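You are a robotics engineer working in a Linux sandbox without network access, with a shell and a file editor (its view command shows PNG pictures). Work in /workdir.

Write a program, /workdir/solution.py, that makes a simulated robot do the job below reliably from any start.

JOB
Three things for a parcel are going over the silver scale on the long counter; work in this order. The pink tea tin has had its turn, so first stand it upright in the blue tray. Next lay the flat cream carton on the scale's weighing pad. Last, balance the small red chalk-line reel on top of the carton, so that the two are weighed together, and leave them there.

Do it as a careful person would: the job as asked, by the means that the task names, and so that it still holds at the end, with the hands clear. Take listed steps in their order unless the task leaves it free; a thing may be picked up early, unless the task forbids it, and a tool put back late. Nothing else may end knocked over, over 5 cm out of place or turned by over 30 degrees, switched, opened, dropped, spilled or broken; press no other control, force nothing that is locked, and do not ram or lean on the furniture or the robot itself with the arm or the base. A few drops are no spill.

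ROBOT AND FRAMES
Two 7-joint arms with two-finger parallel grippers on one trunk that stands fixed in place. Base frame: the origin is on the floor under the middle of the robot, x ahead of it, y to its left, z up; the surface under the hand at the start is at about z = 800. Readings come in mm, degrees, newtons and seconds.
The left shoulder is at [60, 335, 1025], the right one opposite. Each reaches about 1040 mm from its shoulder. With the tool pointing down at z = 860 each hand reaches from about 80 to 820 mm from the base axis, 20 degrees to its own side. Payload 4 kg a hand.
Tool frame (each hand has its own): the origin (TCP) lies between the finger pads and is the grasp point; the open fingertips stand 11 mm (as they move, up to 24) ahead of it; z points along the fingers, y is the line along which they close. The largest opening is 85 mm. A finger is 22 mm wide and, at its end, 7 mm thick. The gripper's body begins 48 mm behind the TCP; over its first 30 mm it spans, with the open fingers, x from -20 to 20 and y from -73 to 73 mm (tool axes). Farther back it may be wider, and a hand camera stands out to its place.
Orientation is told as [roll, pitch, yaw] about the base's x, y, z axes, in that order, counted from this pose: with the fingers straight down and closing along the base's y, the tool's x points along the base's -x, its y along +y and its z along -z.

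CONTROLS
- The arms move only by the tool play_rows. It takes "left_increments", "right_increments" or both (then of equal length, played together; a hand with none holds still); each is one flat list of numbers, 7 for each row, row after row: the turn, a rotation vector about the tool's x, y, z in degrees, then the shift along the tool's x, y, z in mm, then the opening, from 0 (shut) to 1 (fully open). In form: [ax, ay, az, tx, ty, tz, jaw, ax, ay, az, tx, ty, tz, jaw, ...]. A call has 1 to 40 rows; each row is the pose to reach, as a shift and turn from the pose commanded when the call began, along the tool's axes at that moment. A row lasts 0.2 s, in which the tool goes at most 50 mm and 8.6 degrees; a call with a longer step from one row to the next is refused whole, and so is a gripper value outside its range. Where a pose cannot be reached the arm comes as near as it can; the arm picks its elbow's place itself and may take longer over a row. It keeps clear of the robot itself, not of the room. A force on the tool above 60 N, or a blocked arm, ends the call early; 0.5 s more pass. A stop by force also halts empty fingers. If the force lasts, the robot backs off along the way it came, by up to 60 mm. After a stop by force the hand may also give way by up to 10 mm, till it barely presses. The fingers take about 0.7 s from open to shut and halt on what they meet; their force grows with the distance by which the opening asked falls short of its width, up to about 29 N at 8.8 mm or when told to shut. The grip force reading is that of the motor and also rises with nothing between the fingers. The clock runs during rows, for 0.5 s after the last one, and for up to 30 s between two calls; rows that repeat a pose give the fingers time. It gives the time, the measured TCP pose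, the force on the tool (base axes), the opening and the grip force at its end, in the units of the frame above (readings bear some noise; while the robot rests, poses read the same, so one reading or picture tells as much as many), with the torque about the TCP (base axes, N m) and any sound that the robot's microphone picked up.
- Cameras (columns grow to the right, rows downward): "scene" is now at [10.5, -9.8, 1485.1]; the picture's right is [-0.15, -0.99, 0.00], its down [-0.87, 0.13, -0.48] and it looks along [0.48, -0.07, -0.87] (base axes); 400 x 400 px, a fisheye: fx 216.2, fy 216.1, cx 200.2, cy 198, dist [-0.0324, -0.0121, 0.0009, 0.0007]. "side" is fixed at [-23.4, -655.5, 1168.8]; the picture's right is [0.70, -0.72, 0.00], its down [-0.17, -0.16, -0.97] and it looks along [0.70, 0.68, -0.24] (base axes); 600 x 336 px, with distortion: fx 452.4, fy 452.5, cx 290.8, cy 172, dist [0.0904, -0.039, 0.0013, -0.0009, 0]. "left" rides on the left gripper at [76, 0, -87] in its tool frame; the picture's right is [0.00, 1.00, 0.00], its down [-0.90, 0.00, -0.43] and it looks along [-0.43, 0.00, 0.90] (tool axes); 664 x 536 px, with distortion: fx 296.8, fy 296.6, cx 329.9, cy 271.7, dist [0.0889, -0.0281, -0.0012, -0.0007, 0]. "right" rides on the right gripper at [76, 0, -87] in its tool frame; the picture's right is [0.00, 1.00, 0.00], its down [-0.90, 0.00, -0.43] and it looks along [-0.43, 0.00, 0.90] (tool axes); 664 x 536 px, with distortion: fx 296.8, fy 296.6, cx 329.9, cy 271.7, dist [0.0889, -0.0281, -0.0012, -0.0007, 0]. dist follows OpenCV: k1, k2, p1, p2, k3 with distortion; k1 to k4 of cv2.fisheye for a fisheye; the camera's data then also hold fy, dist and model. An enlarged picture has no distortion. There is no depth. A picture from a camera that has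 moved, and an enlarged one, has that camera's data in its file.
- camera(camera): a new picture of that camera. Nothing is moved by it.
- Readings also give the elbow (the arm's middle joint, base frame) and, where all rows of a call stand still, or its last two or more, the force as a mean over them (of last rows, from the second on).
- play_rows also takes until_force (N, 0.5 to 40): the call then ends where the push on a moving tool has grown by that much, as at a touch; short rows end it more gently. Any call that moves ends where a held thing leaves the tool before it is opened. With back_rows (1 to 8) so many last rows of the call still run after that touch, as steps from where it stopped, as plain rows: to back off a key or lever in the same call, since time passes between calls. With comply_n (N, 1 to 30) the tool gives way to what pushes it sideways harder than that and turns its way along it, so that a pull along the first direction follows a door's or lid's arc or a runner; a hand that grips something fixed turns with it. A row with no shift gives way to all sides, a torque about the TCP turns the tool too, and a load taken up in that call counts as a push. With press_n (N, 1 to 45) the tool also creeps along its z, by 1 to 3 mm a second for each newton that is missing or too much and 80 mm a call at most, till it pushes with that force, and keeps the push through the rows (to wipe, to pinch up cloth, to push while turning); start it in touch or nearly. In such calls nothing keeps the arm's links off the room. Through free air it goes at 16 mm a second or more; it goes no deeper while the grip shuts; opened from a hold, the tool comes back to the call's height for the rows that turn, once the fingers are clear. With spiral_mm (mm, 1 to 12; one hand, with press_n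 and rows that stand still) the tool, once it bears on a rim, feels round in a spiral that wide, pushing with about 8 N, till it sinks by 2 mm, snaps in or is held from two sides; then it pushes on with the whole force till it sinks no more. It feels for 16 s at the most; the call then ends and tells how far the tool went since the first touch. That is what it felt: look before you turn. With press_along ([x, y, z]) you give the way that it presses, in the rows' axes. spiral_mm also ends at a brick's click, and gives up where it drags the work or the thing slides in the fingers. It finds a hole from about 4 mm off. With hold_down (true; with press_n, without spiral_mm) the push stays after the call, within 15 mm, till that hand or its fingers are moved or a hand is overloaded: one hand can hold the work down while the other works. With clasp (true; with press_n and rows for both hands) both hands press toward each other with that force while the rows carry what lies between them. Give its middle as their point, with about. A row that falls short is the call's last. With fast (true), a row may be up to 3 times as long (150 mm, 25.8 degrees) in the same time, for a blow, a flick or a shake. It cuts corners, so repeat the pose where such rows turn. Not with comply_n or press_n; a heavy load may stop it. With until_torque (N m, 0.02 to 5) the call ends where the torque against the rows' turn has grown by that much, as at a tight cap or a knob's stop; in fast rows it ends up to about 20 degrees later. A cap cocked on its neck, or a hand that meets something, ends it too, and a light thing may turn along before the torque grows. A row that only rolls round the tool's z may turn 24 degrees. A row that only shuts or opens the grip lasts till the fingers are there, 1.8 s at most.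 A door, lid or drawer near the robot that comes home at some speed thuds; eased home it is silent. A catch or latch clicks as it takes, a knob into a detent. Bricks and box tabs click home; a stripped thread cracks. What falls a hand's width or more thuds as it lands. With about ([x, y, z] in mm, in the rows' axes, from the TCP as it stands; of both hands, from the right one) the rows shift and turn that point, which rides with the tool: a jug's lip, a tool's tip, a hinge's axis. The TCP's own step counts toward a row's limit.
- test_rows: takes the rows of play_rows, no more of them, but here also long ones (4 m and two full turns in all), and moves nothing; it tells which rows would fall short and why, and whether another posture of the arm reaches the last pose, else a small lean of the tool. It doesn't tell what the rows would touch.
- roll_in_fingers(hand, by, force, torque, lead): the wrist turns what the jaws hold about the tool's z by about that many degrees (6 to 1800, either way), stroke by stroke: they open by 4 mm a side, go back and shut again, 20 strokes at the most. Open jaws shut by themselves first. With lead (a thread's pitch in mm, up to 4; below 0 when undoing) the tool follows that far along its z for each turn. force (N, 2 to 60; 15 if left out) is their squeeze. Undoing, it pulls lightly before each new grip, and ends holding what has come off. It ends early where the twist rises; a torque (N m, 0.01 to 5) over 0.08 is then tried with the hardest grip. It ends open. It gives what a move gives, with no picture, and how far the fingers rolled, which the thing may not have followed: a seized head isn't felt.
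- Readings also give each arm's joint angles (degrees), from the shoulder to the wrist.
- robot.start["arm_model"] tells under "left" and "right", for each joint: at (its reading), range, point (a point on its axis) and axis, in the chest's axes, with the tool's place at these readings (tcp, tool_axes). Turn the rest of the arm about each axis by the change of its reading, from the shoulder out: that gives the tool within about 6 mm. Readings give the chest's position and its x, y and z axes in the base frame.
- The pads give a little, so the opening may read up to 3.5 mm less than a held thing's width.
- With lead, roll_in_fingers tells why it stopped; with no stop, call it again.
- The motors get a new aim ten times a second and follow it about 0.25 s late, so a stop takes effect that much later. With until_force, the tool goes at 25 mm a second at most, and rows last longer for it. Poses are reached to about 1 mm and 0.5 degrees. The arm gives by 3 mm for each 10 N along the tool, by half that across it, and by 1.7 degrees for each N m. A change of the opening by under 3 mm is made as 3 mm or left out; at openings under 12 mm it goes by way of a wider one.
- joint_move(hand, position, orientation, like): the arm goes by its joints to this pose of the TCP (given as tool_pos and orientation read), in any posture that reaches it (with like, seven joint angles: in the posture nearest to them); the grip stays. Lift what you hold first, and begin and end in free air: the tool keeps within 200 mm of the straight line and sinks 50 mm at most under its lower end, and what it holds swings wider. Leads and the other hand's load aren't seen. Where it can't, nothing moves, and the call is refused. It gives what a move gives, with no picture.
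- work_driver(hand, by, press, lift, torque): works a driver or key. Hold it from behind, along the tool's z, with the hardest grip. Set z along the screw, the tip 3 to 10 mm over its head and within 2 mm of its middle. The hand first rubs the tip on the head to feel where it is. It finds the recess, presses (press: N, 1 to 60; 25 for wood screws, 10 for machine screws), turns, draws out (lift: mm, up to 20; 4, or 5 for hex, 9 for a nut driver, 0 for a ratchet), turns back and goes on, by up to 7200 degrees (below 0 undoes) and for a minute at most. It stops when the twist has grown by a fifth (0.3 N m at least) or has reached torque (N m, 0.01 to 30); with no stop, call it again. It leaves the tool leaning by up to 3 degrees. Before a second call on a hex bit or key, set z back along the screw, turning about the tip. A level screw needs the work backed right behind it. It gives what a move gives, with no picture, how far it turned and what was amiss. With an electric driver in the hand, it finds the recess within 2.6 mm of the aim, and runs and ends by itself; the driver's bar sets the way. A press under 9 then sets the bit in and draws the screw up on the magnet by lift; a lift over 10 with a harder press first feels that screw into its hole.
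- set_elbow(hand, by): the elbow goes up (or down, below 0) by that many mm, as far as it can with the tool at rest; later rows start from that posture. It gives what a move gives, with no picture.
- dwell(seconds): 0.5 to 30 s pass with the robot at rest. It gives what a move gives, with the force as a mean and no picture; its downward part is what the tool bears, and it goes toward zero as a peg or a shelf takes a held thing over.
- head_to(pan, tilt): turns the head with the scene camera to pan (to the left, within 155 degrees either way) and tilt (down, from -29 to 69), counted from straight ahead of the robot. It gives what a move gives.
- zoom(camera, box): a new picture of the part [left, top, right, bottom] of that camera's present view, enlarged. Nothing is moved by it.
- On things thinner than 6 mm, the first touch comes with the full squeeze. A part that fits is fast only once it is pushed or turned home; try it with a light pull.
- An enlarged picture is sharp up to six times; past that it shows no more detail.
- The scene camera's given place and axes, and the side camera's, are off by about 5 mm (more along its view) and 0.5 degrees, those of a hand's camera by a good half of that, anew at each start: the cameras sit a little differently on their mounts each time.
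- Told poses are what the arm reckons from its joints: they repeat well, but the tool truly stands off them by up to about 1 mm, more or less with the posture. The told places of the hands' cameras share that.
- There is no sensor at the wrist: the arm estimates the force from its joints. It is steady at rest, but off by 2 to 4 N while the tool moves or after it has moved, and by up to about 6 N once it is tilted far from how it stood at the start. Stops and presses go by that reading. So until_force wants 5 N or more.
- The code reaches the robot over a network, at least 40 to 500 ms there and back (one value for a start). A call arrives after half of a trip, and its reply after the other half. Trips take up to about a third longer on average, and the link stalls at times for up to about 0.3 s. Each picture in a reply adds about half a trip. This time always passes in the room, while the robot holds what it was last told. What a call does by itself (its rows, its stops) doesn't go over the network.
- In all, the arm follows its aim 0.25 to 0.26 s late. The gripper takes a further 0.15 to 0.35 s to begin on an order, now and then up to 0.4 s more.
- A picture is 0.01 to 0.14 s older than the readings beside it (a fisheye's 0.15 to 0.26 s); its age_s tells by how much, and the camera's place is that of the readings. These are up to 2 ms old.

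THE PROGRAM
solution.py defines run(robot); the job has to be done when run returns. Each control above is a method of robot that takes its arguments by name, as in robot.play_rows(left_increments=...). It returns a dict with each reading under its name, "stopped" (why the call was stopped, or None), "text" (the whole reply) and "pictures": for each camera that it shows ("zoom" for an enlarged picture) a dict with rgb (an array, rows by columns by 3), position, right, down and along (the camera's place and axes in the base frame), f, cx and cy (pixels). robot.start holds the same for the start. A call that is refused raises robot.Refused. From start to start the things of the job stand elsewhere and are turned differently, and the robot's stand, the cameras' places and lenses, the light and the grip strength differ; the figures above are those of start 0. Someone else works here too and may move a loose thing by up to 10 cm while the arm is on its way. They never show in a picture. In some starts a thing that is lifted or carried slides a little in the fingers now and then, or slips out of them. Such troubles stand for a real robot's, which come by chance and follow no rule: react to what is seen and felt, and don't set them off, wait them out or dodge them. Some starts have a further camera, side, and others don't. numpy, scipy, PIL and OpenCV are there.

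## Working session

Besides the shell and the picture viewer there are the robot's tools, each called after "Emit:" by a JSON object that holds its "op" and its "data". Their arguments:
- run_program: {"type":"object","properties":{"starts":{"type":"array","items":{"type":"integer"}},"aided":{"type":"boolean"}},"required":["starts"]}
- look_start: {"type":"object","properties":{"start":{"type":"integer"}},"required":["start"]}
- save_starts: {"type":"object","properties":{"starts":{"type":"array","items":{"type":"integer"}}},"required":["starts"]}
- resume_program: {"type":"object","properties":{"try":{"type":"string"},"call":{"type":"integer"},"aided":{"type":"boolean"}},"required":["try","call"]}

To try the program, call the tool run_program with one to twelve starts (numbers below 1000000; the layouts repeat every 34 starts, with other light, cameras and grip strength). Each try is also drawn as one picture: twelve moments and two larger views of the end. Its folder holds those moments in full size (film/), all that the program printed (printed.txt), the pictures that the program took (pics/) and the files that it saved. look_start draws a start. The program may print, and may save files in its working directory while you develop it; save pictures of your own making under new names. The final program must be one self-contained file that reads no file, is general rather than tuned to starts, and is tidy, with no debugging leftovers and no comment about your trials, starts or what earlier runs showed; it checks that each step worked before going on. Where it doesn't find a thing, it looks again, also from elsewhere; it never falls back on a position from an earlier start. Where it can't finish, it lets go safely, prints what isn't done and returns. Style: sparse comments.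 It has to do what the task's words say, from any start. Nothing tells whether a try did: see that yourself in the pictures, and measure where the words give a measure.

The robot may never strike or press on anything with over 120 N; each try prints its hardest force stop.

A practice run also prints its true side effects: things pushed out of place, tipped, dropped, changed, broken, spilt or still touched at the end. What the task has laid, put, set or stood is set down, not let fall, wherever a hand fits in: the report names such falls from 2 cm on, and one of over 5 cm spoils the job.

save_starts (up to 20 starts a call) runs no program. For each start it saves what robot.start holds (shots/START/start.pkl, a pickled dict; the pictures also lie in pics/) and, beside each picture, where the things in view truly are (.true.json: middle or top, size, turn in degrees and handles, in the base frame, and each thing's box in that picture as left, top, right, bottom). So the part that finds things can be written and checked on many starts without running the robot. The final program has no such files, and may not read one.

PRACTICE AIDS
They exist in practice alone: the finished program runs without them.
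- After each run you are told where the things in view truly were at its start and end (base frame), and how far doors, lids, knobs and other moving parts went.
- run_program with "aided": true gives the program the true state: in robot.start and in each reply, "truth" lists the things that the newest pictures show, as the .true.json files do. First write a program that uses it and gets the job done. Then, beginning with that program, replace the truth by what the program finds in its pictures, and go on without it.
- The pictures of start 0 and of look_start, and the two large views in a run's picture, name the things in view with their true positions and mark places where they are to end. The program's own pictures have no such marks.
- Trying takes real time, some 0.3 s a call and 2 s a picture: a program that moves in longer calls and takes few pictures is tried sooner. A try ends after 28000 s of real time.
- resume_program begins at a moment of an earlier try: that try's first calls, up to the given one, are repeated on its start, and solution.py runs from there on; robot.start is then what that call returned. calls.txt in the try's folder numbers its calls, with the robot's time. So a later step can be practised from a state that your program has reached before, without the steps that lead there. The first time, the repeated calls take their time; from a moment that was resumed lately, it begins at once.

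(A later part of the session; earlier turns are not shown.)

View /workdir/m.png

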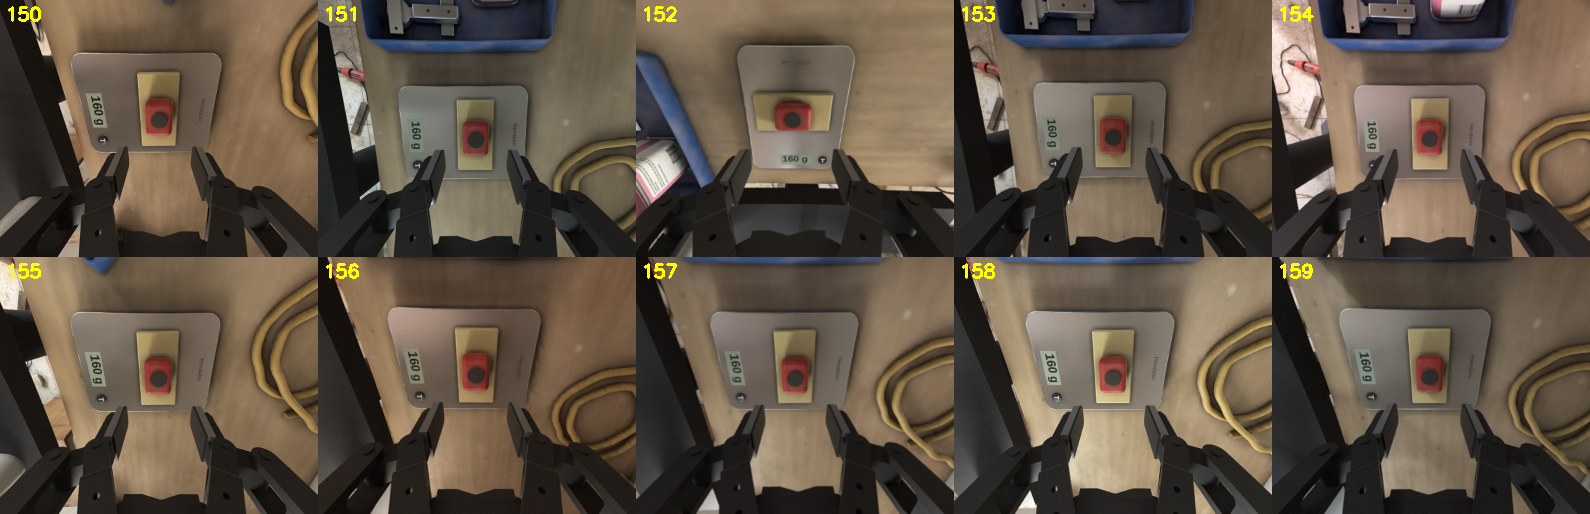

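Emit:
{"op": "run_program", "data": {"starts": [1207,23456,77001,140893,262147,333331,418760,500009,654322,731905,868686,999983], "aided": false}}

```text
start 1207: the program ran to its end; ended at 137 s after 101 calls; force stops 0; side effects: none; picture: runs/018_start1207/film.png
truly, at the start (base frame, mm): tea tin middle [498.0, 157.0, 874.0], turned -90.0 degrees; parts tray middle [480.0, 377.0, 820.0], turned 0.0 degrees; small carton middle [535.0, -82.0, 809.0], turned -46.0 degrees; parts scale pan top [498.0, 157.0, 818.0], turned -90.0 degrees; chalk line reel middle [369.0, -245.0, 813.0], turned 158.0 degrees; lid middle [498.0, 157.0, 925.0], turned -90.0 degrees; parts scale tare button middle [394.0, 102.0, 819.0], slid to -0.0 (shut 0.0, open 2.0); concealed hinge arm middle [444.0, 345.0, 811.0], turned to -0.0 degrees (shut 0.0, open 100.0); concealed hinge middle [397.0, 346.0, 810.0], turned -2.0 degrees; parts scale middle [480.0, 157.0, 809.0], turned -90.0 degrees; water level tube middle [784.0, 27.0, 808.0]; rubbing stone middle [722.0, 411.0, 810.0], turned -35.0 degrees; disc sander middle [423.0, -464.0, 856.0], turned -58.0 degrees
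truly, at the end (base frame, mm): tea tin middle [535.0, 393.0, 860.0], turned -88.0 degrees; parts tray middle [480.0, 377.0, 820.0], turned 0.0 degrees; small carton middle [498.0, 164.0, 827.0], turned -89.0 degrees; parts scale pan top [498.0, 157.0, 818.0], turned -90.0 degrees; chalk line reel middle [496.0, 164.0, 849.0], turned -90.0 degrees; lid middle [535.0, 393.0, 911.0], turned -88.0 degrees; disc sander switch middle [426.0, -470.0, 871.0], slid to 0.0 (shut 0.0, open 12.0); disc sander middle [423.0, -464.0, 856.0], turned -58.0 degrees; concealed hinge middle [397.0, 346.0, 810.0], turned -2.0 degrees; concealed hinge arm middle [444.0, 345.0, 811.0], turned to -0.0 degrees (shut 0.0, open 100.0); wad of brown packing middle [570.0, 700.0, 870.0], turned -90.0 degrees; parts scale tare button middle [394.0, 102.0, 819.0], slid to -0.0 (shut 0.0, open 2.0); parts scale middle [480.0, 157.0, 809.0], turned -90.0 degrees
truly, parts that move: parts scale tare button slides from 0 (shut) to 2 (open) mm: -0 at the start, -0 to -0 on the way, -0 at the end; concealed hinge arm turns from 0 (shut) to 100 (open) degrees: -0 at the start, -0 to -0 on the way, -0 at the end; disc sander switch slides from 0 (shut) to 12 (open) mm: 0 at the start, 0 to 0 on the way, 0 at the end; right middle base cupboard door turns from 0 (shut) to 100 (open) degrees: 0 at the start, 0 to 0 on the way, 0 at the end
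Done: the tin stands in the tray, and the reel rests on the carton on the scale's pad.

start 23456: the program ran to its end; ended at 209 s after 129 calls; force stops 0; side effects: none; picture: runs/018_start23456/film.png
truly, at the start (base frame, mm): tea tin middle [498.0, 120.0, 874.0], turned -90.0 degrees; parts tray middle [480.0, 340.0, 820.0], turned 0.0 degrees; small carton middle [440.0, -132.0, 809.0], turned -153.0 degrees; chalk line reel middle [553.0, -174.0, 813.0], turned 29.0 degrees; lid middle [498.0, 120.0, 925.0], turned -90.0 degrees; parts scale middle [480.0, 120.0, 809.0], turned -90.0 degrees; concealed hinge arm middle [444.0, 308.0, 811.0], turned to -0.0 degrees (shut 0.0, open 100.0); concealed hinge middle [397.0, 309.0, 810.0], turned -2.0 degrees; parts scale tare button middle [394.0, 65.0, 819.0], slid to -0.0 (shut 0.0, open 2.0); rubbing stone middle [722.0, 375.0, 810.0], turned -35.0 degrees; disc sander switch middle [426.0, -470.0, 871.0], slid to 0.0 (shut 0.0, open 12.0); water level tube middle [784.0, 27.0, 808.0]; disc sander middle [423.0, -464.0, 856.0], turned -58.0 degrees
truly, at the end (base frame, mm): tea tin middle [538.0, 338.0, 860.0], turned -90.0 degrees; parts tray middle [480.0, 340.0, 820.0], turned 0.0 degrees; small carton middle [500.0, 121.0, 827.0], turned -89.0 degrees; parts scale pan top [498.0, 120.0, 818.0], turned -90.0 degrees; chalk line reel middle [499.0, 120.0, 849.0], turned 91.0 degrees; lid middle [538.0, 338.0, 911.0], turned -90.0 degrees; disc sander switch middle [426.0, -470.0, 871.0], slid to 0.0 (shut 0.0, open 12.0); disc sander middle [423.0, -464.0, 856.0], turned -58.0 degrees; parts scale tare button middle [394.0, 65.0, 819.0], slid to -0.0 (shut 0.0, open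 2.0); concealed hinge middle [397.0, 309.0, 810.0], turned -2.0 degrees; concealed hinge arm middle [444.0, 308.0, 811.0], turned to -0.0 degrees (shut 0.0, open 100.0); wad of brown packing middle [570.0, 700.0, 870.0], turned -90.0 degrees; parts scale middle [480.0, 120.0, 809.0], turned -90.0 degrees
truly, parts that move: concealed hinge arm turns from 0 (shut) to 100 (open) degrees: -0 at the start, -0 to -0 on the way, -0 at the end; parts scale tare button slides from 0 (shut) to 2 (open) mm: -0 at the start, -0 to -0 on the way, -0 at the end; disc sander switch slides from 0 (shut) to 12 (open) mm: 0 at the start, 0 to 0 on the way, 0 at the end
balance reel on carton: it slipped out of the fingers
Done: the tin stands in the tray, and the reel rests on the carton on the scale's pad.

start 77001: the program ran to its end; ended at 179 s after 112 calls; force stops 0; side effects: none; picture: runs/018_start77001/film.png
truly, at the start (base frame, mm): tea tin middle [448.0, 135.0, 874.0], turned -90.0 degrees; parts tray middle [430.0, 355.0, 820.0], turned 0.0 degrees; small carton middle [636.0, -204.0, 809.0], turned -20.0 degrees; parts scale pan top [448.0, 135.0, 818.0], turned -90.0 degrees; chalk line reel middle [419.0, -162.0, 813.0], turned -30.0 degrees; lid middle [448.0, 135.0, 925.0], turned -90.0 degrees; parts scale middle [430.0, 135.0, 809.0], turned -90.0 degrees; parts scale tare button middle [344.0, 80.0, 819.0], slid to -0.0 (shut 0.0, open 2.0); concealed hinge arm middle [394.0, 323.0, 811.0], turned to -0.0 degrees (shut 0.0, open 100.0); concealed hinge middle [347.0, 324.0, 810.0], turned -2.0 degrees; disc sander switch middle [376.0, -420.0, 871.0], slid to 0.0 (shut 0.0, open 12.0); disc sander middle [373.0, -414.0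, 856.0], turned -58.0 degrees; flat foam wrapper middle [668.0, 292.0, 1505.0]; yellow bowl middle [660.0, -100.0, 1516.0], turned -90.0 degrees
truly, at the end (base frame, mm): tea tin middle [483.0, 376.0, 860.0], turned -90.0 degrees; parts tray middle [430.0, 355.0, 820.0], turned 0.0 degrees; small carton middle [453.0, 138.0, 827.0], turned -90.0 degrees; parts scale pan top [448.0, 135.0, 818.0], turned -90.0 degrees; chalk line reel middle [454.0, 136.0, 849.0], turned -90.0 degrees; lid middle [483.0, 376.0, 911.0], turned -90.0 degrees; disc sander switch middle [376.0, -420.0, 871.0], slid to 0.0 (shut 0.0, open 12.0); disc sander middle [373.0, -414.0, 856.0], turned -58.0 degrees; concealed hinge arm middle [394.0, 323.0, 811.0], turned to -0.0 degrees (shut 0.0, open 100.0); concealed hinge middle [347.0, 324.0, 810.0], turned -2.0 degrees; parts scale tare button middle [344.0, 80.0, 819.0], slid to -0.0 (shut 0.0, open 2.0); wad of brown packing middle [520.0, 750.0, 870.0], turned -90.0 degrees; parts scale middle [430.0, 135.0, 809.0], turned -90.0 degrees; rubbing stone middle [672.0, 390.0, 810.0], turned -35.0 degrees
truly, parts that move: parts scale tare button slides from 0 (shut) to 2 (open) mm: -0 at the start, -0 to -0 on the way, -0 at the end; concealed hinge arm turns from 0 (shut) to 100 (open) degrees: -0 at the start, -0 to -0 on the way, -0 at the end; disc sander switch slides from 0 (shut) to 12 (open) mm: 0 at the start, 0 to 0 on the way, 0 at the end; right middle base cupboard door turns from 0 (shut) to 100 (open) degrees: 0 at the start, 0 to 0 on the way, 0 at the end
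Done: the tin stands in the tray, and the reel rests on the carton on the scale's pad.

start 140893: the program ran to its end; ended at 142 s after 98 calls; force stops 0; side effects: none; picture: runs/018_start140893/film.png
truly, at the start (base frame, mm): tea tin middle [548.0, 61.0, 874.0], turned -90.0 degrees; parts tray middle [511.0, 259.0, 820.0], turned -177.0 degrees; small carton middle [616.0, -144.0, 809.0], turned -76.0 degrees; chalk line reel middle [531.0, -248.0, 813.0], turned -79.0 degrees; lid middle [548.0, 61.0, 925.0], turned -90.0 degrees; parts scale middle [530.0, 61.0, 809.0], turned -90.0 degrees; parts scale tare button middle [444.0, 6.0, 819.0], slid to -0.0 (shut 0.0, open 2.0); concealed hinge arm middle [545.0, 293.0, 811.0], turned to -0.0 degrees (shut 0.0, open 100.0); concealed hinge middle [592.0, 295.0, 810.0], turned -178.0 degrees; disc sander switch middle [476.0, -470.0, 871.0], slid to 0.0 (shut 0.0, open 12.0); disc sander middle [473.0, -464.0, 856.0], turned -58.0 degrees
truly, at the end (base frame, mm): tea tin middle [474.0, 242.0, 860.0], turned -90.0 degrees; parts tray middle [511.0, 259.0, 820.0], turned -177.0 degrees; small carton middle [549.0, 61.0, 827.0], turned -90.0 degrees; parts scale pan top [548.0, 61.0, 818.0], turned -90.0 degrees; chalk line reel middle [548.0, 58.0, 849.0], turned -90.0 degrees; parts scale tare button middle [444.0, 6.0, 819.0], slid to -0.0 (shut 0.0, open 2.0); disc sander switch middle [476.0, -470.0, 871.0], slid to 0.0 (shut 0.0, open 12.0); lid middle [474.0, 242.0, 911.0], turned -90.0 degrees; disc sander middle [473.0, -464.0, 856.0], turned -58.0 degrees; parts scale middle [530.0, 61.0, 809.0], turned -90.0 degrees; wad of brown packing middle [620.0, 700.0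, 870.0], turned -90.0 degrees; concealed hinge arm middle [545.0, 293.0, 811.0], turned to -0.0 degrees (shut 0.0, open 100.0); concealed hinge middle [592.0, 295.0, 810.0], turned -178.0 degrees
truly, parts that move: parts scale tare button slides from 0 (shut) to 2 (open) mm: -0 at the start, -0 to -0 on the way, -0 at the end; concealed hinge arm turns from 0 (shut) to 100 (open) degrees: -0 at the start, -0 to -0 on the way, -0 at the end; disc sander switch slides from 0 (shut) to 12 (open) mm: 0 at the start, 0 to 0 on the way, 0 at the end; right middle base cupboard door turns from 0 (shut) to 100 (open) degrees: 0 at the start, 0 to 0 on the way, 0 at the end
Done: the tin stands in the tray, and the reel rests on the carton on the scale's pad.

start 262147: the program ran to its end; ended at 146 s after 96 calls; force stops 0; side effects: none; picture: runs/018_start262147/film.png
truly, at the start (base frame, mm): tea tin middle [548.0, 89.0, 874.0], turned -90.0 degrees; parts tray middle [530.0, 309.0, 820.0], turned 0.0 degrees; small carton middle [546.0, -165.0, 809.0], turned 28.0 degrees; parts scale pan top [548.0, 89.0, 818.0], turned -90.0 degrees; chalk line reel middle [462.0, -44.0, 813.0], turned 125.0 degrees; lid middle [548.0, 89.0, 925.0], turned -90.0 degrees; concealed hinge middle [447.0, 278.0, 810.0], turned -2.0 degrees; concealed hinge arm middle [494.0, 277.0, 811.0], turned to -0.0 degrees (shut 0.0, open 100.0); parts scale middle [530.0, 89.0, 809.0], turned -90.0 degrees; parts scale tare button middle [444.0, 34.0, 819.0], slid to -0.0 (shut 0.0, open 2.0); disc sander switch middle [476.0, -470.0, 871.0], slid to 0.0 (shut 0.0, open 12.0); disc sander middle [473.0, -464.0, 856.0], turned -58.0 degrees; rubbing stone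 middle [772.0, 344.0, 810.0], turned -35.0 degrees
truly, at the end (base frame, mm): tea tin middle [587.0, 323.0, 860.0], turned -90.0 degrees; parts tray middle [530.0, 309.0, 820.0], turned 0.0 degrees; small carton middle [548.0, 94.0, 827.0], turned 90.0 degrees; parts scale pan top [548.0, 89.0, 818.0], turned -90.0 degrees; chalk line reel middle [548.0, 95.0, 849.0], turned -90.0 degrees; disc sander switch middle [476.0, -470.0, 871.0], slid to 0.0 (shut 0.0, open 12.0); parts scale tare button middle [444.0, 34.0, 819.0], slid to -0.0 (shut 0.0, open 2.0); lid middle [587.0, 323.0, 911.0], turned -90.0 degrees; disc sander middle [473.0, -464.0, 856.0], turned -58.0 degrees; concealed hinge middle [447.0, 278.0, 810.0], turned -2.0 degrees; parts scale middle [530.0, 89.0, 809.0], turned -90.0 degrees; concealed hinge arm middle [494.0, 277.0, 811.0], turned to -0.0 degrees (shut 0.0, open 100.0); wad of brown packing middle [620.0, 700.0, 870.0], turned -90.0 degrees
truly, parts that move: concealed hinge arm turns from 0 (shut) to 100 (open) degrees: -0 at the start, -0 to -0 on the way, -0 at the end; parts scale tare button slides from 0 (shut) to 2 (open) mm: -0 at the start, -0 to -0 on the way, -0 at the end; disc sander switch slides from 0 (shut) to 12 (open) mm: 0 at the start, 0 to 0 on the way, 0 at the end
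Done: the tin stands in the tray, and the reel rests on the carton on the scale's pad.

start 333331: the program ran to its end; ended at 139 s after 109 calls; force stops 0; side effects: none; picture: runs/018_start333331/film.png
truly, at the start (base frame, mm): tea tin middle [498.0, 79.0, 874.0], turned -90.0 degrees; parts tray middle [480.0, 299.0, 820.0], turned 0.0 degrees; small carton middle [406.0, -199.0, 809.0], turned -1.0 degrees; parts scale pan top [498.0, 79.0, 818.0], turned -90.0 degrees; chalk line reel middle [528.0, -255.0, 813.0], turned 122.0 degrees; lid middle [498.0, 79.0, 925.0], turned -90.0 degrees; concealed hinge arm middle [444.0, 267.0, 811.0], turned to -0.0 degrees (shut 0.0, open 100.0); concealed hinge middle [397.0, 268.0, 810.0], turned -2.0 degrees; parts scale middle [480.0, 79.0, 809.0], turned -90.0 degrees; parts scale tare button middle [394.0, 24.0, 819.0], slid to -0.0 (shut 0.0, open 2.0); rubbing stone middle [722.0, 334.0, 810.0], turned -35.0 degrees
truly, at the end (base frame, mm): tea tin middle [532.0, 315.0, 860.0], turned -90.0 degrees; parts tray middle [480.0, 299.0, 820.0], turned 0.0 degrees; small carton middle [498.0, 82.0, 827.0], turned 90.0 degrees; parts scale pan top [498.0, 79.0, 818.0], turned -90.0 degrees; chalk line reel middle [500.0, 82.0, 849.0], turned 90.0 degrees; lid middle [532.0, 315.0, 911.0], turned -90.0 degrees; parts scale tare button middle [394.0, 24.0, 819.0], slid to -0.0 (shut 0.0, open 2.0); wad of brown packing middle [570.0, 650.0, 870.0], turned -90.0 degrees; disc sander switch middle [426.0, -520.0, 871.0], slid to 0.0 (shut 0.0, open 12.0); parts scale middle [480.0, 79.0, 809.0], turned -90.0 degrees; disc sander middle [423.0, -514.0, 856.0], turned -58.0 degrees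; concealed hinge middle [397.0, 268.0, 810.0], turned -2.0 degrees; concealed hinge arm middle [444.0, 267.0, 811.0], turned to -0.0 degrees (shut 0.0, open 100.0)
truly, parts that move: concealed hinge arm turns from 0 (shut) to 100 (open) degrees: -0 at the start, -0 to -0 on the way, -0 at the end; parts scale tare button slides from 0 (shut) to 2 (open) mm: -0 at the start, -0 to -0 on the way, -0 at the end; disc sander switch slides from 0 (shut) to 12 (open) mm: 0 at the start, 0 to 0 on the way, 0 at the end; right middle base cupboard door turns from 0 (shut) to 100 (open) degrees: 0 at the start, 0 to 0 on the way, 0 at the end
Done: the tin stands in the tray, and the reel rests on the carton on the scale's pad.

start 418760: the program ran to its end; ended at 158 s after 102 calls; force stops 0; side effects: none; picture: runs/018_start418760/film.png
truly, at the start (base frame, mm): tea tin middle [498.0, 34.0, 874.0], turned -90.0 degrees; parts tray middle [440.0, 306.0, 820.0], turned -175.0 degrees; small carton middle [705.0, -215.0, 809.0], turned 173.0 degrees; parts scale pan top [498.0, 34.0, 818.0], turned -90.0 degrees; chalk line reel middle [365.0, -98.0, 813.0], turned -95.0 degrees; lid middle [498.0, 34.0, 925.0], turned -90.0 degrees; parts scale middle [480.0, 34.0, 809.0], turned -90.0 degrees; parts scale tare button middle [394.0, -21.0, 819.0], slid to -0.0 (shut 0.0, open 2.0); concealed hinge arm middle [473.0, 341.0, 811.0], turned to -0.0 degrees (shut 0.0, open 100.0); concealed hinge middle [520.0, 344.0, 810.0], turned -177.0 degrees; disc sander switch middle [426.0, -470.0, 871.0], slid to 0.0 (shut 0.0, open 12.0); disc sander middle [423.0, -464.0, 856.0], turned -58.0 degrees; rubbing stone middle [722.0, 289.0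, 810.0], turned -35.0 degrees
truly, at the end (base frame, mm): tea tin middle [394.0, 289.0, 860.0], turned -90.0 degrees; parts tray middle [440.0, 306.0, 820.0], turned -175.0 degrees; small carton middle [499.0, 35.0, 827.0], turned -90.0 degrees; parts scale pan top [498.0, 34.0, 818.0], turned -90.0 degrees; chalk line reel middle [498.0, 35.0, 849.0], turned -91.0 degrees; lid middle [394.0, 289.0, 911.0], turned -90.0 degrees; parts scale tare button middle [394.0, -21.0, 819.0], slid to -0.0 (shut 0.0, open 2.0); disc sander switch middle [426.0, -470.0, 871.0], slid to 0.0 (shut 0.0, open 12.0); disc sander middle [423.0, -464.0, 856.0], turned -58.0 degrees; parts scale middle [480.0, 34.0, 809.0], turned -90.0 degrees; concealed hinge arm middle [473.0, 341.0, 811.0], turned to -0.0 degrees (shut 0.0, open 100.0); wad of brown packing middle [570.0, 700.0, 870.0], turned -90.0 degrees; concealed hinge middle [520.0, 344.0, 810.0], turned -177.0 degrees
truly, parts that move: parts scale tare button slides from 0 (shut) to 2 (open) mm: -0 at the start, -0 to -0 on the way, -0 at the end; concealed hinge arm turns from 0 (shut) to 100 (open) degrees: -0 at the start, -0 to -0 on the way, -0 at the end; disc sander switch slides from 0 (shut) to 12 (open) mm: 0 at the start, 0 to 0 on the way, 0 at the end
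Done: the tin stands in the tray, and the reel rests on the carton on the scale's pad.

start 500009: the program ran to its end; ended at 138 s after 96 calls; force stops 0; side effects: none; picture: runs/018_start500009/film.png
truly, at the start (base frame, mm): tea tin middle [498.0, 136.0, 874.0], turned -90.0 degrees; parts tray middle [480.0, 356.0, 820.0], turned 0.0 degrees; small carton middle [480.0, -122.0, 809.0], turned 163.0 degrees; parts scale pan top [498.0, 136.0, 818.0], turned -90.0 degrees; chalk line reel middle [423.0, 4.0, 813.0], turned 148.0 degrees; lid middle [498.0, 136.0, 925.0], turned -90.0 degrees; parts scale tare button middle [394.0, 81.0, 819.0], slid to -0.0 (shut 0.0, open 2.0); parts scale middle [480.0, 136.0, 809.0], turned -90.0 degrees; concealed hinge middle [397.0, 325.0, 810.0], turned -2.0 degrees; concealed hinge arm middle [444.0, 324.0, 811.0], turned to -0.0 degrees (shut 0.0, open 100.0); disc sander switch middle [426.0, -420.0, 871.0], slid to 0.0 (shut 0.0, open 12.0); disc sander middle [423.0, -414.0, 856.0], turned -58.0 degrees
truly, at the end (base frame, mm): tea tin middle [536.0, 351.0, 860.0], turned -90.0 degrees; parts tray middle [480.0, 356.0, 820.0], turned 0.0 degrees; small carton middle [500.0, 139.0, 827.0], turned 90.0 degrees; parts scale pan top [498.0, 136.0, 818.0], turned -90.0 degrees; chalk line reel middle [500.0, 140.0, 849.0], turned -90.0 degrees; disc sander switch middle [426.0, -420.0, 871.0], slid to 0.0 (shut 0.0, open 12.0); lid middle [536.0, 351.0, 911.0], turned -90.0 degrees; disc sander middle [423.0, -414.0, 856.0], turned -58.0 degrees; concealed hinge middle [397.0, 325.0, 810.0], turned -2.0 degrees; concealed hinge arm middle [444.0, 324.0, 811.0], turned to -0.0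 degrees (shut 0.0, open 100.0); parts scale tare button middle [394.0, 81.0, 819.0], slid to -0.0 (shut 0.0, open 2.0); wad of brown packing middle [570.0, 750.0, 870.0], turned -90.0 degrees; parts scale middle [480.0, 136.0, 809.0], turned -90.0 degrees
truly, parts that move: parts scale tare button slides from 0 (shut) to 2 (open) mm: -0 at the start, -0 to -0 on the way, -0 at the end; concealed hinge arm turns from 0 (shut) to 100 (open) degrees: -0 at the start, -0 to -0 on the way, -0 at the end; disc sander switch slides from 0 (shut) to 12 (open) mm: 0 at the start, 0 to 0 on the way, 0 at the end
Done: the tin stands in the tray, and the reel rests on the carton on the scale's pad.

start 654322: the program ran to its end; ended at 156 s after 100 calls; force stops 0; side effects: none; picture: runs/018_start654322/film.png
truly, at the start (base frame, mm): tea tin middle [548.0, 89.0, 874.0], turned -90.0 degrees; parts tray middle [445.0, 358.0, 820.0], turned -95.0 degrees; small carton middle [733.0, -212.0, 809.0], turned 116.0 degrees; chalk line reel middle [506.0, -205.0, 813.0], turned 125.0 degrees; lid middle [548.0, 89.0, 925.0], turned -90.0 degrees; parts scale tare button middle [444.0, 34.0, 819.0], slid to -0.0 (shut 0.0, open 2.0); disc sander switch middle [476.0, -420.0, 871.0], slid to 0.0 (shut 0.0, open 12.0); disc sander middle [473.0, -414.0, 856.0], turned -58.0 degrees; parts scale middle [530.0, 89.0, 809.0], turned -90.0 degrees; concealed hinge arm middle [416.0, 396.0, 811.0], turned to -0.0 degrees (shut 0.0, open 100.0); concealed hinge middle [422.0, 443.0, 810.0], turned -97.0 degrees
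truly, at the end (base frame, mm): tea tin middle [439.0, 311.0, 860.0], turned -89.0 degrees; parts tray middle [445.0, 358.0, 820.0], turned -95.0 degrees; small carton middle [549.0, 95.0, 827.0], turned 89.0 degrees; parts scale pan top [548.0, 89.0, 818.0], turned -90.0 degrees; chalk line reel middle [550.0, 93.0, 849.0], turned 89.0 degrees; lid middle [439.0, 311.0, 911.0], turned -89.0 degrees; disc sander switch middle [476.0, -420.0, 871.0], slid to 0.0 (shut 0.0, open 12.0); disc sander middle [473.0, -414.0, 856.0], turned -58.0 degrees; concealed hinge middle [422.0, 443.0, 810.0], turned -97.0 degrees; concealed hinge arm middle [416.0, 396.0, 811.0], turned to -0.0 degrees (shut 0.0, open 100.0); parts scale tare button middle [444.0, 34.0, 819.0], slid to -0.0 (shut 0.0, open 2.0); parts scale middle [530.0, 89.0, 809.0], turned -90.0 degrees; wad of brown packing middle [620.0, 750.0, 870.0], turned -90.0 degrees
truly, parts that move: parts scale tare button slides from 0 (shut) to 2 (open) mm: -0 at the start, -0 to -0 on the way, -0 at the end; disc sander switch slides from 0 (shut) to 12 (open) mm: 0 at the start, 0 to 0 on the way, 0 at the end; concealed hinge arm turns from 0 (shut) to 100 (open) degrees: -0 at the start, -0 to -0 on the way, -0 at the end; right middle base cupboard door turns from 0 (shut) to 100 (open) degrees: 0 at the start, 0 to 0 on the way, 0 at the end
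Done: the tin stands in the tray, and the reel rests on the carton on the scale's pad.

start 731905: the program ran to its end; ended at 167 s after 101 calls; force stops 0; side effects: none; picture: runs/018_start731905/film.png
truly, at the start (base frame, mm): tea tin middle [448.0, 124.0, 874.0], turned -90.0 degrees; parts tray middle [430.0, 344.0, 820.0], turned 0.0 degrees; small carton middle [468.0, -134.0, 809.0], turned -55.0 degrees; parts scale pan top [448.0, 124.0, 818.0], turned -90.0 degrees; chalk line reel middle [323.0, -259.0, 813.0], turned 135.0 degrees; lid middle [448.0, 124.0, 925.0], turned -90.0 degrees; concealed hinge arm middle [394.0, 312.0, 811.0], turned to -0.0 degrees (shut 0.0, open 100.0); concealed hinge middle [347.0, 313.0, 810.0], turned -2.0 degrees; parts scale middle [430.0, 124.0, 809.0], turned -90.0 degrees; parts scale tare button middle [344.0, 69.0, 819.0], slid to -0.0 (shut 0.0, open 2.0); disc sander switch middle [376.0, -470.0, 871.0], slid to 0.0 (shut 0.0, open 12.0); rubbing stone middle [672.0, 379.0, 810.0], turned -35.0 degrees; water level tube middle [734.0, 27.0, 808.0]; disc sander middle [373.0, -464.0, 856.0], turned -58.0 degrees
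truly, at the end (base frame, mm): tea tin middle [484.0, 345.0, 860.0], turned -91.0 degrees; parts tray middle [430.0, 344.0, 820.0], turned 0.0 degrees; small carton middle [448.0, 126.0, 827.0], turned -90.0 degrees; parts scale pan top [448.0, 124.0, 818.0], turned -90.0 degrees; chalk line reel middle [448.0, 124.0, 849.0], turned -90.0 degrees; lid middle [484.0, 345.0, 911.0], turned -91.0 degrees; disc sander switch middle [376.0, -470.0, 871.0], slid to 0.0 (shut 0.0, open 12.0); disc sander middle [373.0, -464.0, 856.0], turned -58.0 degrees; wad of brown packing middle [520.0, 700.0, 870.0], turned -90.0 degrees; concealed hinge arm middle [394.0, 312.0, 811.0], turned to -0.0 degrees (shut 0.0, open 100.0); concealed hinge middle [347.0, 313.0, 810.0], turned -2.0 degrees; parts scale tare button middle [344.0, 69.0, 819.0], slid to -0.0 (shut 0.0, open 2.0); parts scale middle [430.0, 124.0, 809.0], turned -90.0 degrees; rubbing stone middle [672.0, 379.0, 810.0], turned -35.0 degrees
truly, parts that move: concealed hinge arm turns from 0 (shut) to 100 (open) degrees: -0 at the start, -0 to -0 on the way, -0 at the end; parts scale tare button slides from 0 (shut) to 2 (open) mm: -0 at the start, -0 to -0 on the way, -0 at the end; disc sander switch slides from 0 (shut) to 12 (open) mm: 0 at the start, 0 to 0 on the way, 0 at the end; right middle base cupboard door turns from 0 (shut) to 100 (open) degrees: 0 at the start, 0 to 0 on the way, 0 at the end
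Done: the tin stands in the tray, and the reel rests on the carton on the scale's pad.

start 868686: the program ran to its end; ended at 157 s after 123 calls; force stops 0; side effects: none; picture: runs/018_start868686/film.png
truly, at the start (base frame, mm): tea tin middle [448.0, 176.0, 874.0], turned -90.0 degrees; parts tray middle [430.0, 396.0, 820.0], turned 0.0 degrees; small carton middle [537.0, 12.0, 809.0], turned 56.0 degrees; chalk line reel middle [462.0, -147.0, 813.0], turned 67.0 degrees; concealed hinge arm middle [394.0, 364.0, 811.0], turned to -0.0 degrees (shut 0.0, open 100.0); lid middle [448.0, 176.0, 925.0], turned -90.0 degrees; concealed hinge middle [347.0, 365.0, 810.0], turned -2.0 degrees; rubbing stone middle [672.0, 431.0, 810.0], turned -35.0 degrees; wad of brown packing middle [520.0, 700.0, 870.0], turned -90.0 degrees; parts scale middle [430.0, 176.0, 809.0], turned -90.0 degrees; parts scale tare button middle [344.0, 121.0, 819.0], slid to -0.0 (shut 0.0, open 2.0)
truly, at the end (base frame, mm): tea tin middle [485.0, 413.0, 860.0], turned -90.0 degrees; parts tray middle [430.0, 396.0, 820.0], turned 0.0 degrees; small carton middle [451.0, 180.0, 827.0], turned 90.0 degrees; parts scale pan top [448.0, 176.0, 818.0], turned -90.0 degrees; chalk line reel middle [452.0, 179.0, 849.0], turned 90.0 degrees; lid middle [485.0, 413.0, 911.0], turned -90.0 degrees; disc sander switch middle [376.0, -470.0, 871.0], slid to 0.0 (shut 0.0, open 12.0); concealed hinge arm middle [394.0, 364.0, 811.0], turned to -0.0 degrees (shut 0.0, open 100.0); concealed hinge middle [347.0, 365.0, 810.0], turned -2.0 degrees; disc sander middle [373.0, -464.0, 856.0], turned -58.0 degrees; wad of brown packing middle [520.0, 700.0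, 870.0], turned -90.0 degrees; parts scale tare button middle [344.0, 121.0, 819.0], slid to -0.0 (shut 0.0, open 2.0); rubbing stone middle [672.0, 431.0, 810.0], turned -35.0 degrees
truly, parts that move: concealed hinge arm turns from 0 (shut) to 100 (open) degrees: -0 at the start, -0 to -0 on the way, -0 at the end; parts scale tare button slides from 0 (shut) to 2 (open) mm: -0 at the start, -0 to -0 on the way, -0 at the end; disc sander switch slides from 0 (shut) to 12 (open) mm: 0 at the start, 0 to 0 on the way, 0 at the end
balance reel on carton: it slipped out of the fingers
Done: the tin stands in the tray, and the reel rests on the carton on the scale's pad.

start 999983: the program ran to its end; ended at 138 s after 108 calls; force stops 0; side effects: none; picture: runs/018_start999983/film.png
truly, at the start (base frame, mm): tea tin middle [498.0, 106.0, 874.0], turned -90.0 degrees; parts tray middle [411.0, 326.0, 820.0], turned 1.0 degrees; small carton middle [557.0, -128.0, 809.0], turned 31.0 degrees; parts scale pan top [498.0, 106.0, 818.0], turned -90.0 degrees; chalk line reel middle [574.0, -29.0, 813.0], turned -165.0 degrees; lid middle [498.0, 106.0, 925.0], turned -90.0 degrees; parts scale tare button middle [394.0, 51.0, 819.0], slid to -0.0 (shut 0.0, open 2.0); concealed hinge arm middle [376.0, 293.0, 811.0], turned to -0.0 degrees (shut 0.0, open 100.0); concealed hinge middle [329.0, 293.0, 810.0], turned 0.0 degrees; parts scale middle [480.0, 106.0, 809.0], turned -90.0 degrees; disc sander switch middle [426.0, -420.0, 871.0], slid to 0.0 (shut 0.0, open 12.0)
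truly, at the end (base frame, mm): tea tin middle [460.0, 335.0, 860.0], turned -91.0 degrees; parts tray middle [411.0, 326.0, 820.0], turned 1.0 degrees; small carton middle [500.0, 109.0, 827.0], turned 90.0 degrees; parts scale pan top [498.0, 106.0, 818.0], turned -90.0 degrees; chalk line reel middle [501.0, 108.0, 849.0], turned -90.0 degrees; lid middle [460.0, 335.0, 911.0], turned -91.0 degrees; disc sander switch middle [426.0, -420.0, 871.0], slid to 0.0 (shut 0.0, open 12.0); disc sander middle [423.0, -414.0, 856.0], turned -58.0 degrees; parts scale tare button middle [394.0, 51.0, 819.0], slid to -0.0 (shut 0.0, open 2.0); concealed hinge arm middle [376.0, 293.0, 811.0], turned to -0.0 degrees (shut 0.0, open 100.0); concealed hinge middle [329.0, 293.0, 810.0], turned 0.0 degrees; parts scale middle [480.0, 106.0, 809.0], turned -90.0 degrees; wad of brown packing middle [570.0, 750.0, 870.0], turned -90.0 degrees
truly, parts that move: parts scale tare button slides from 0 (shut) to 2 (open) mm: -0 at the start, -0 to -0 on the way, -0 at the end; concealed hinge arm turns from 0 (shut) to 100 (open) degrees: -0 at the start, -0 to -0 on the way, -0 at the end; disc sander switch slides from 0 (shut) to 12 (open) mm: 0 at the start, 0 to 0 on the way, 0 at the end
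Done: the tin stands in the tray, and the reel rests on the carton on the scale's pad.
```

```bash
cd /workdir && ls -d runs/01[5-8]_* | wc -l; cat runs/01[5-8]_*/printed.txt | sort | uniq -c; grep -l slipped runs/01[5-8]_*/printed.txt; cmp solution.py runs/018_start999983/solution.py && echo "same as last run"; grep -nE "truth|open\(|pickle|imwrite|TODO" solution.py
```

```text
46
     46 Done: the tin stands in the tray, and the reel rests on the carton on the scale's pad.
      5 balance reel on carton: it slipped out of the fingers
      3 lay carton on pad: it slipped out of the fingers
runs/015_start132/printed.txt
runs/015_start133/printed.txt
runs/017_start151/printed.txt
runs/017_start154/printed.txt
runs/018_start23456/printed.txt
runs/018_start868686/printed.txt
same as last run
```

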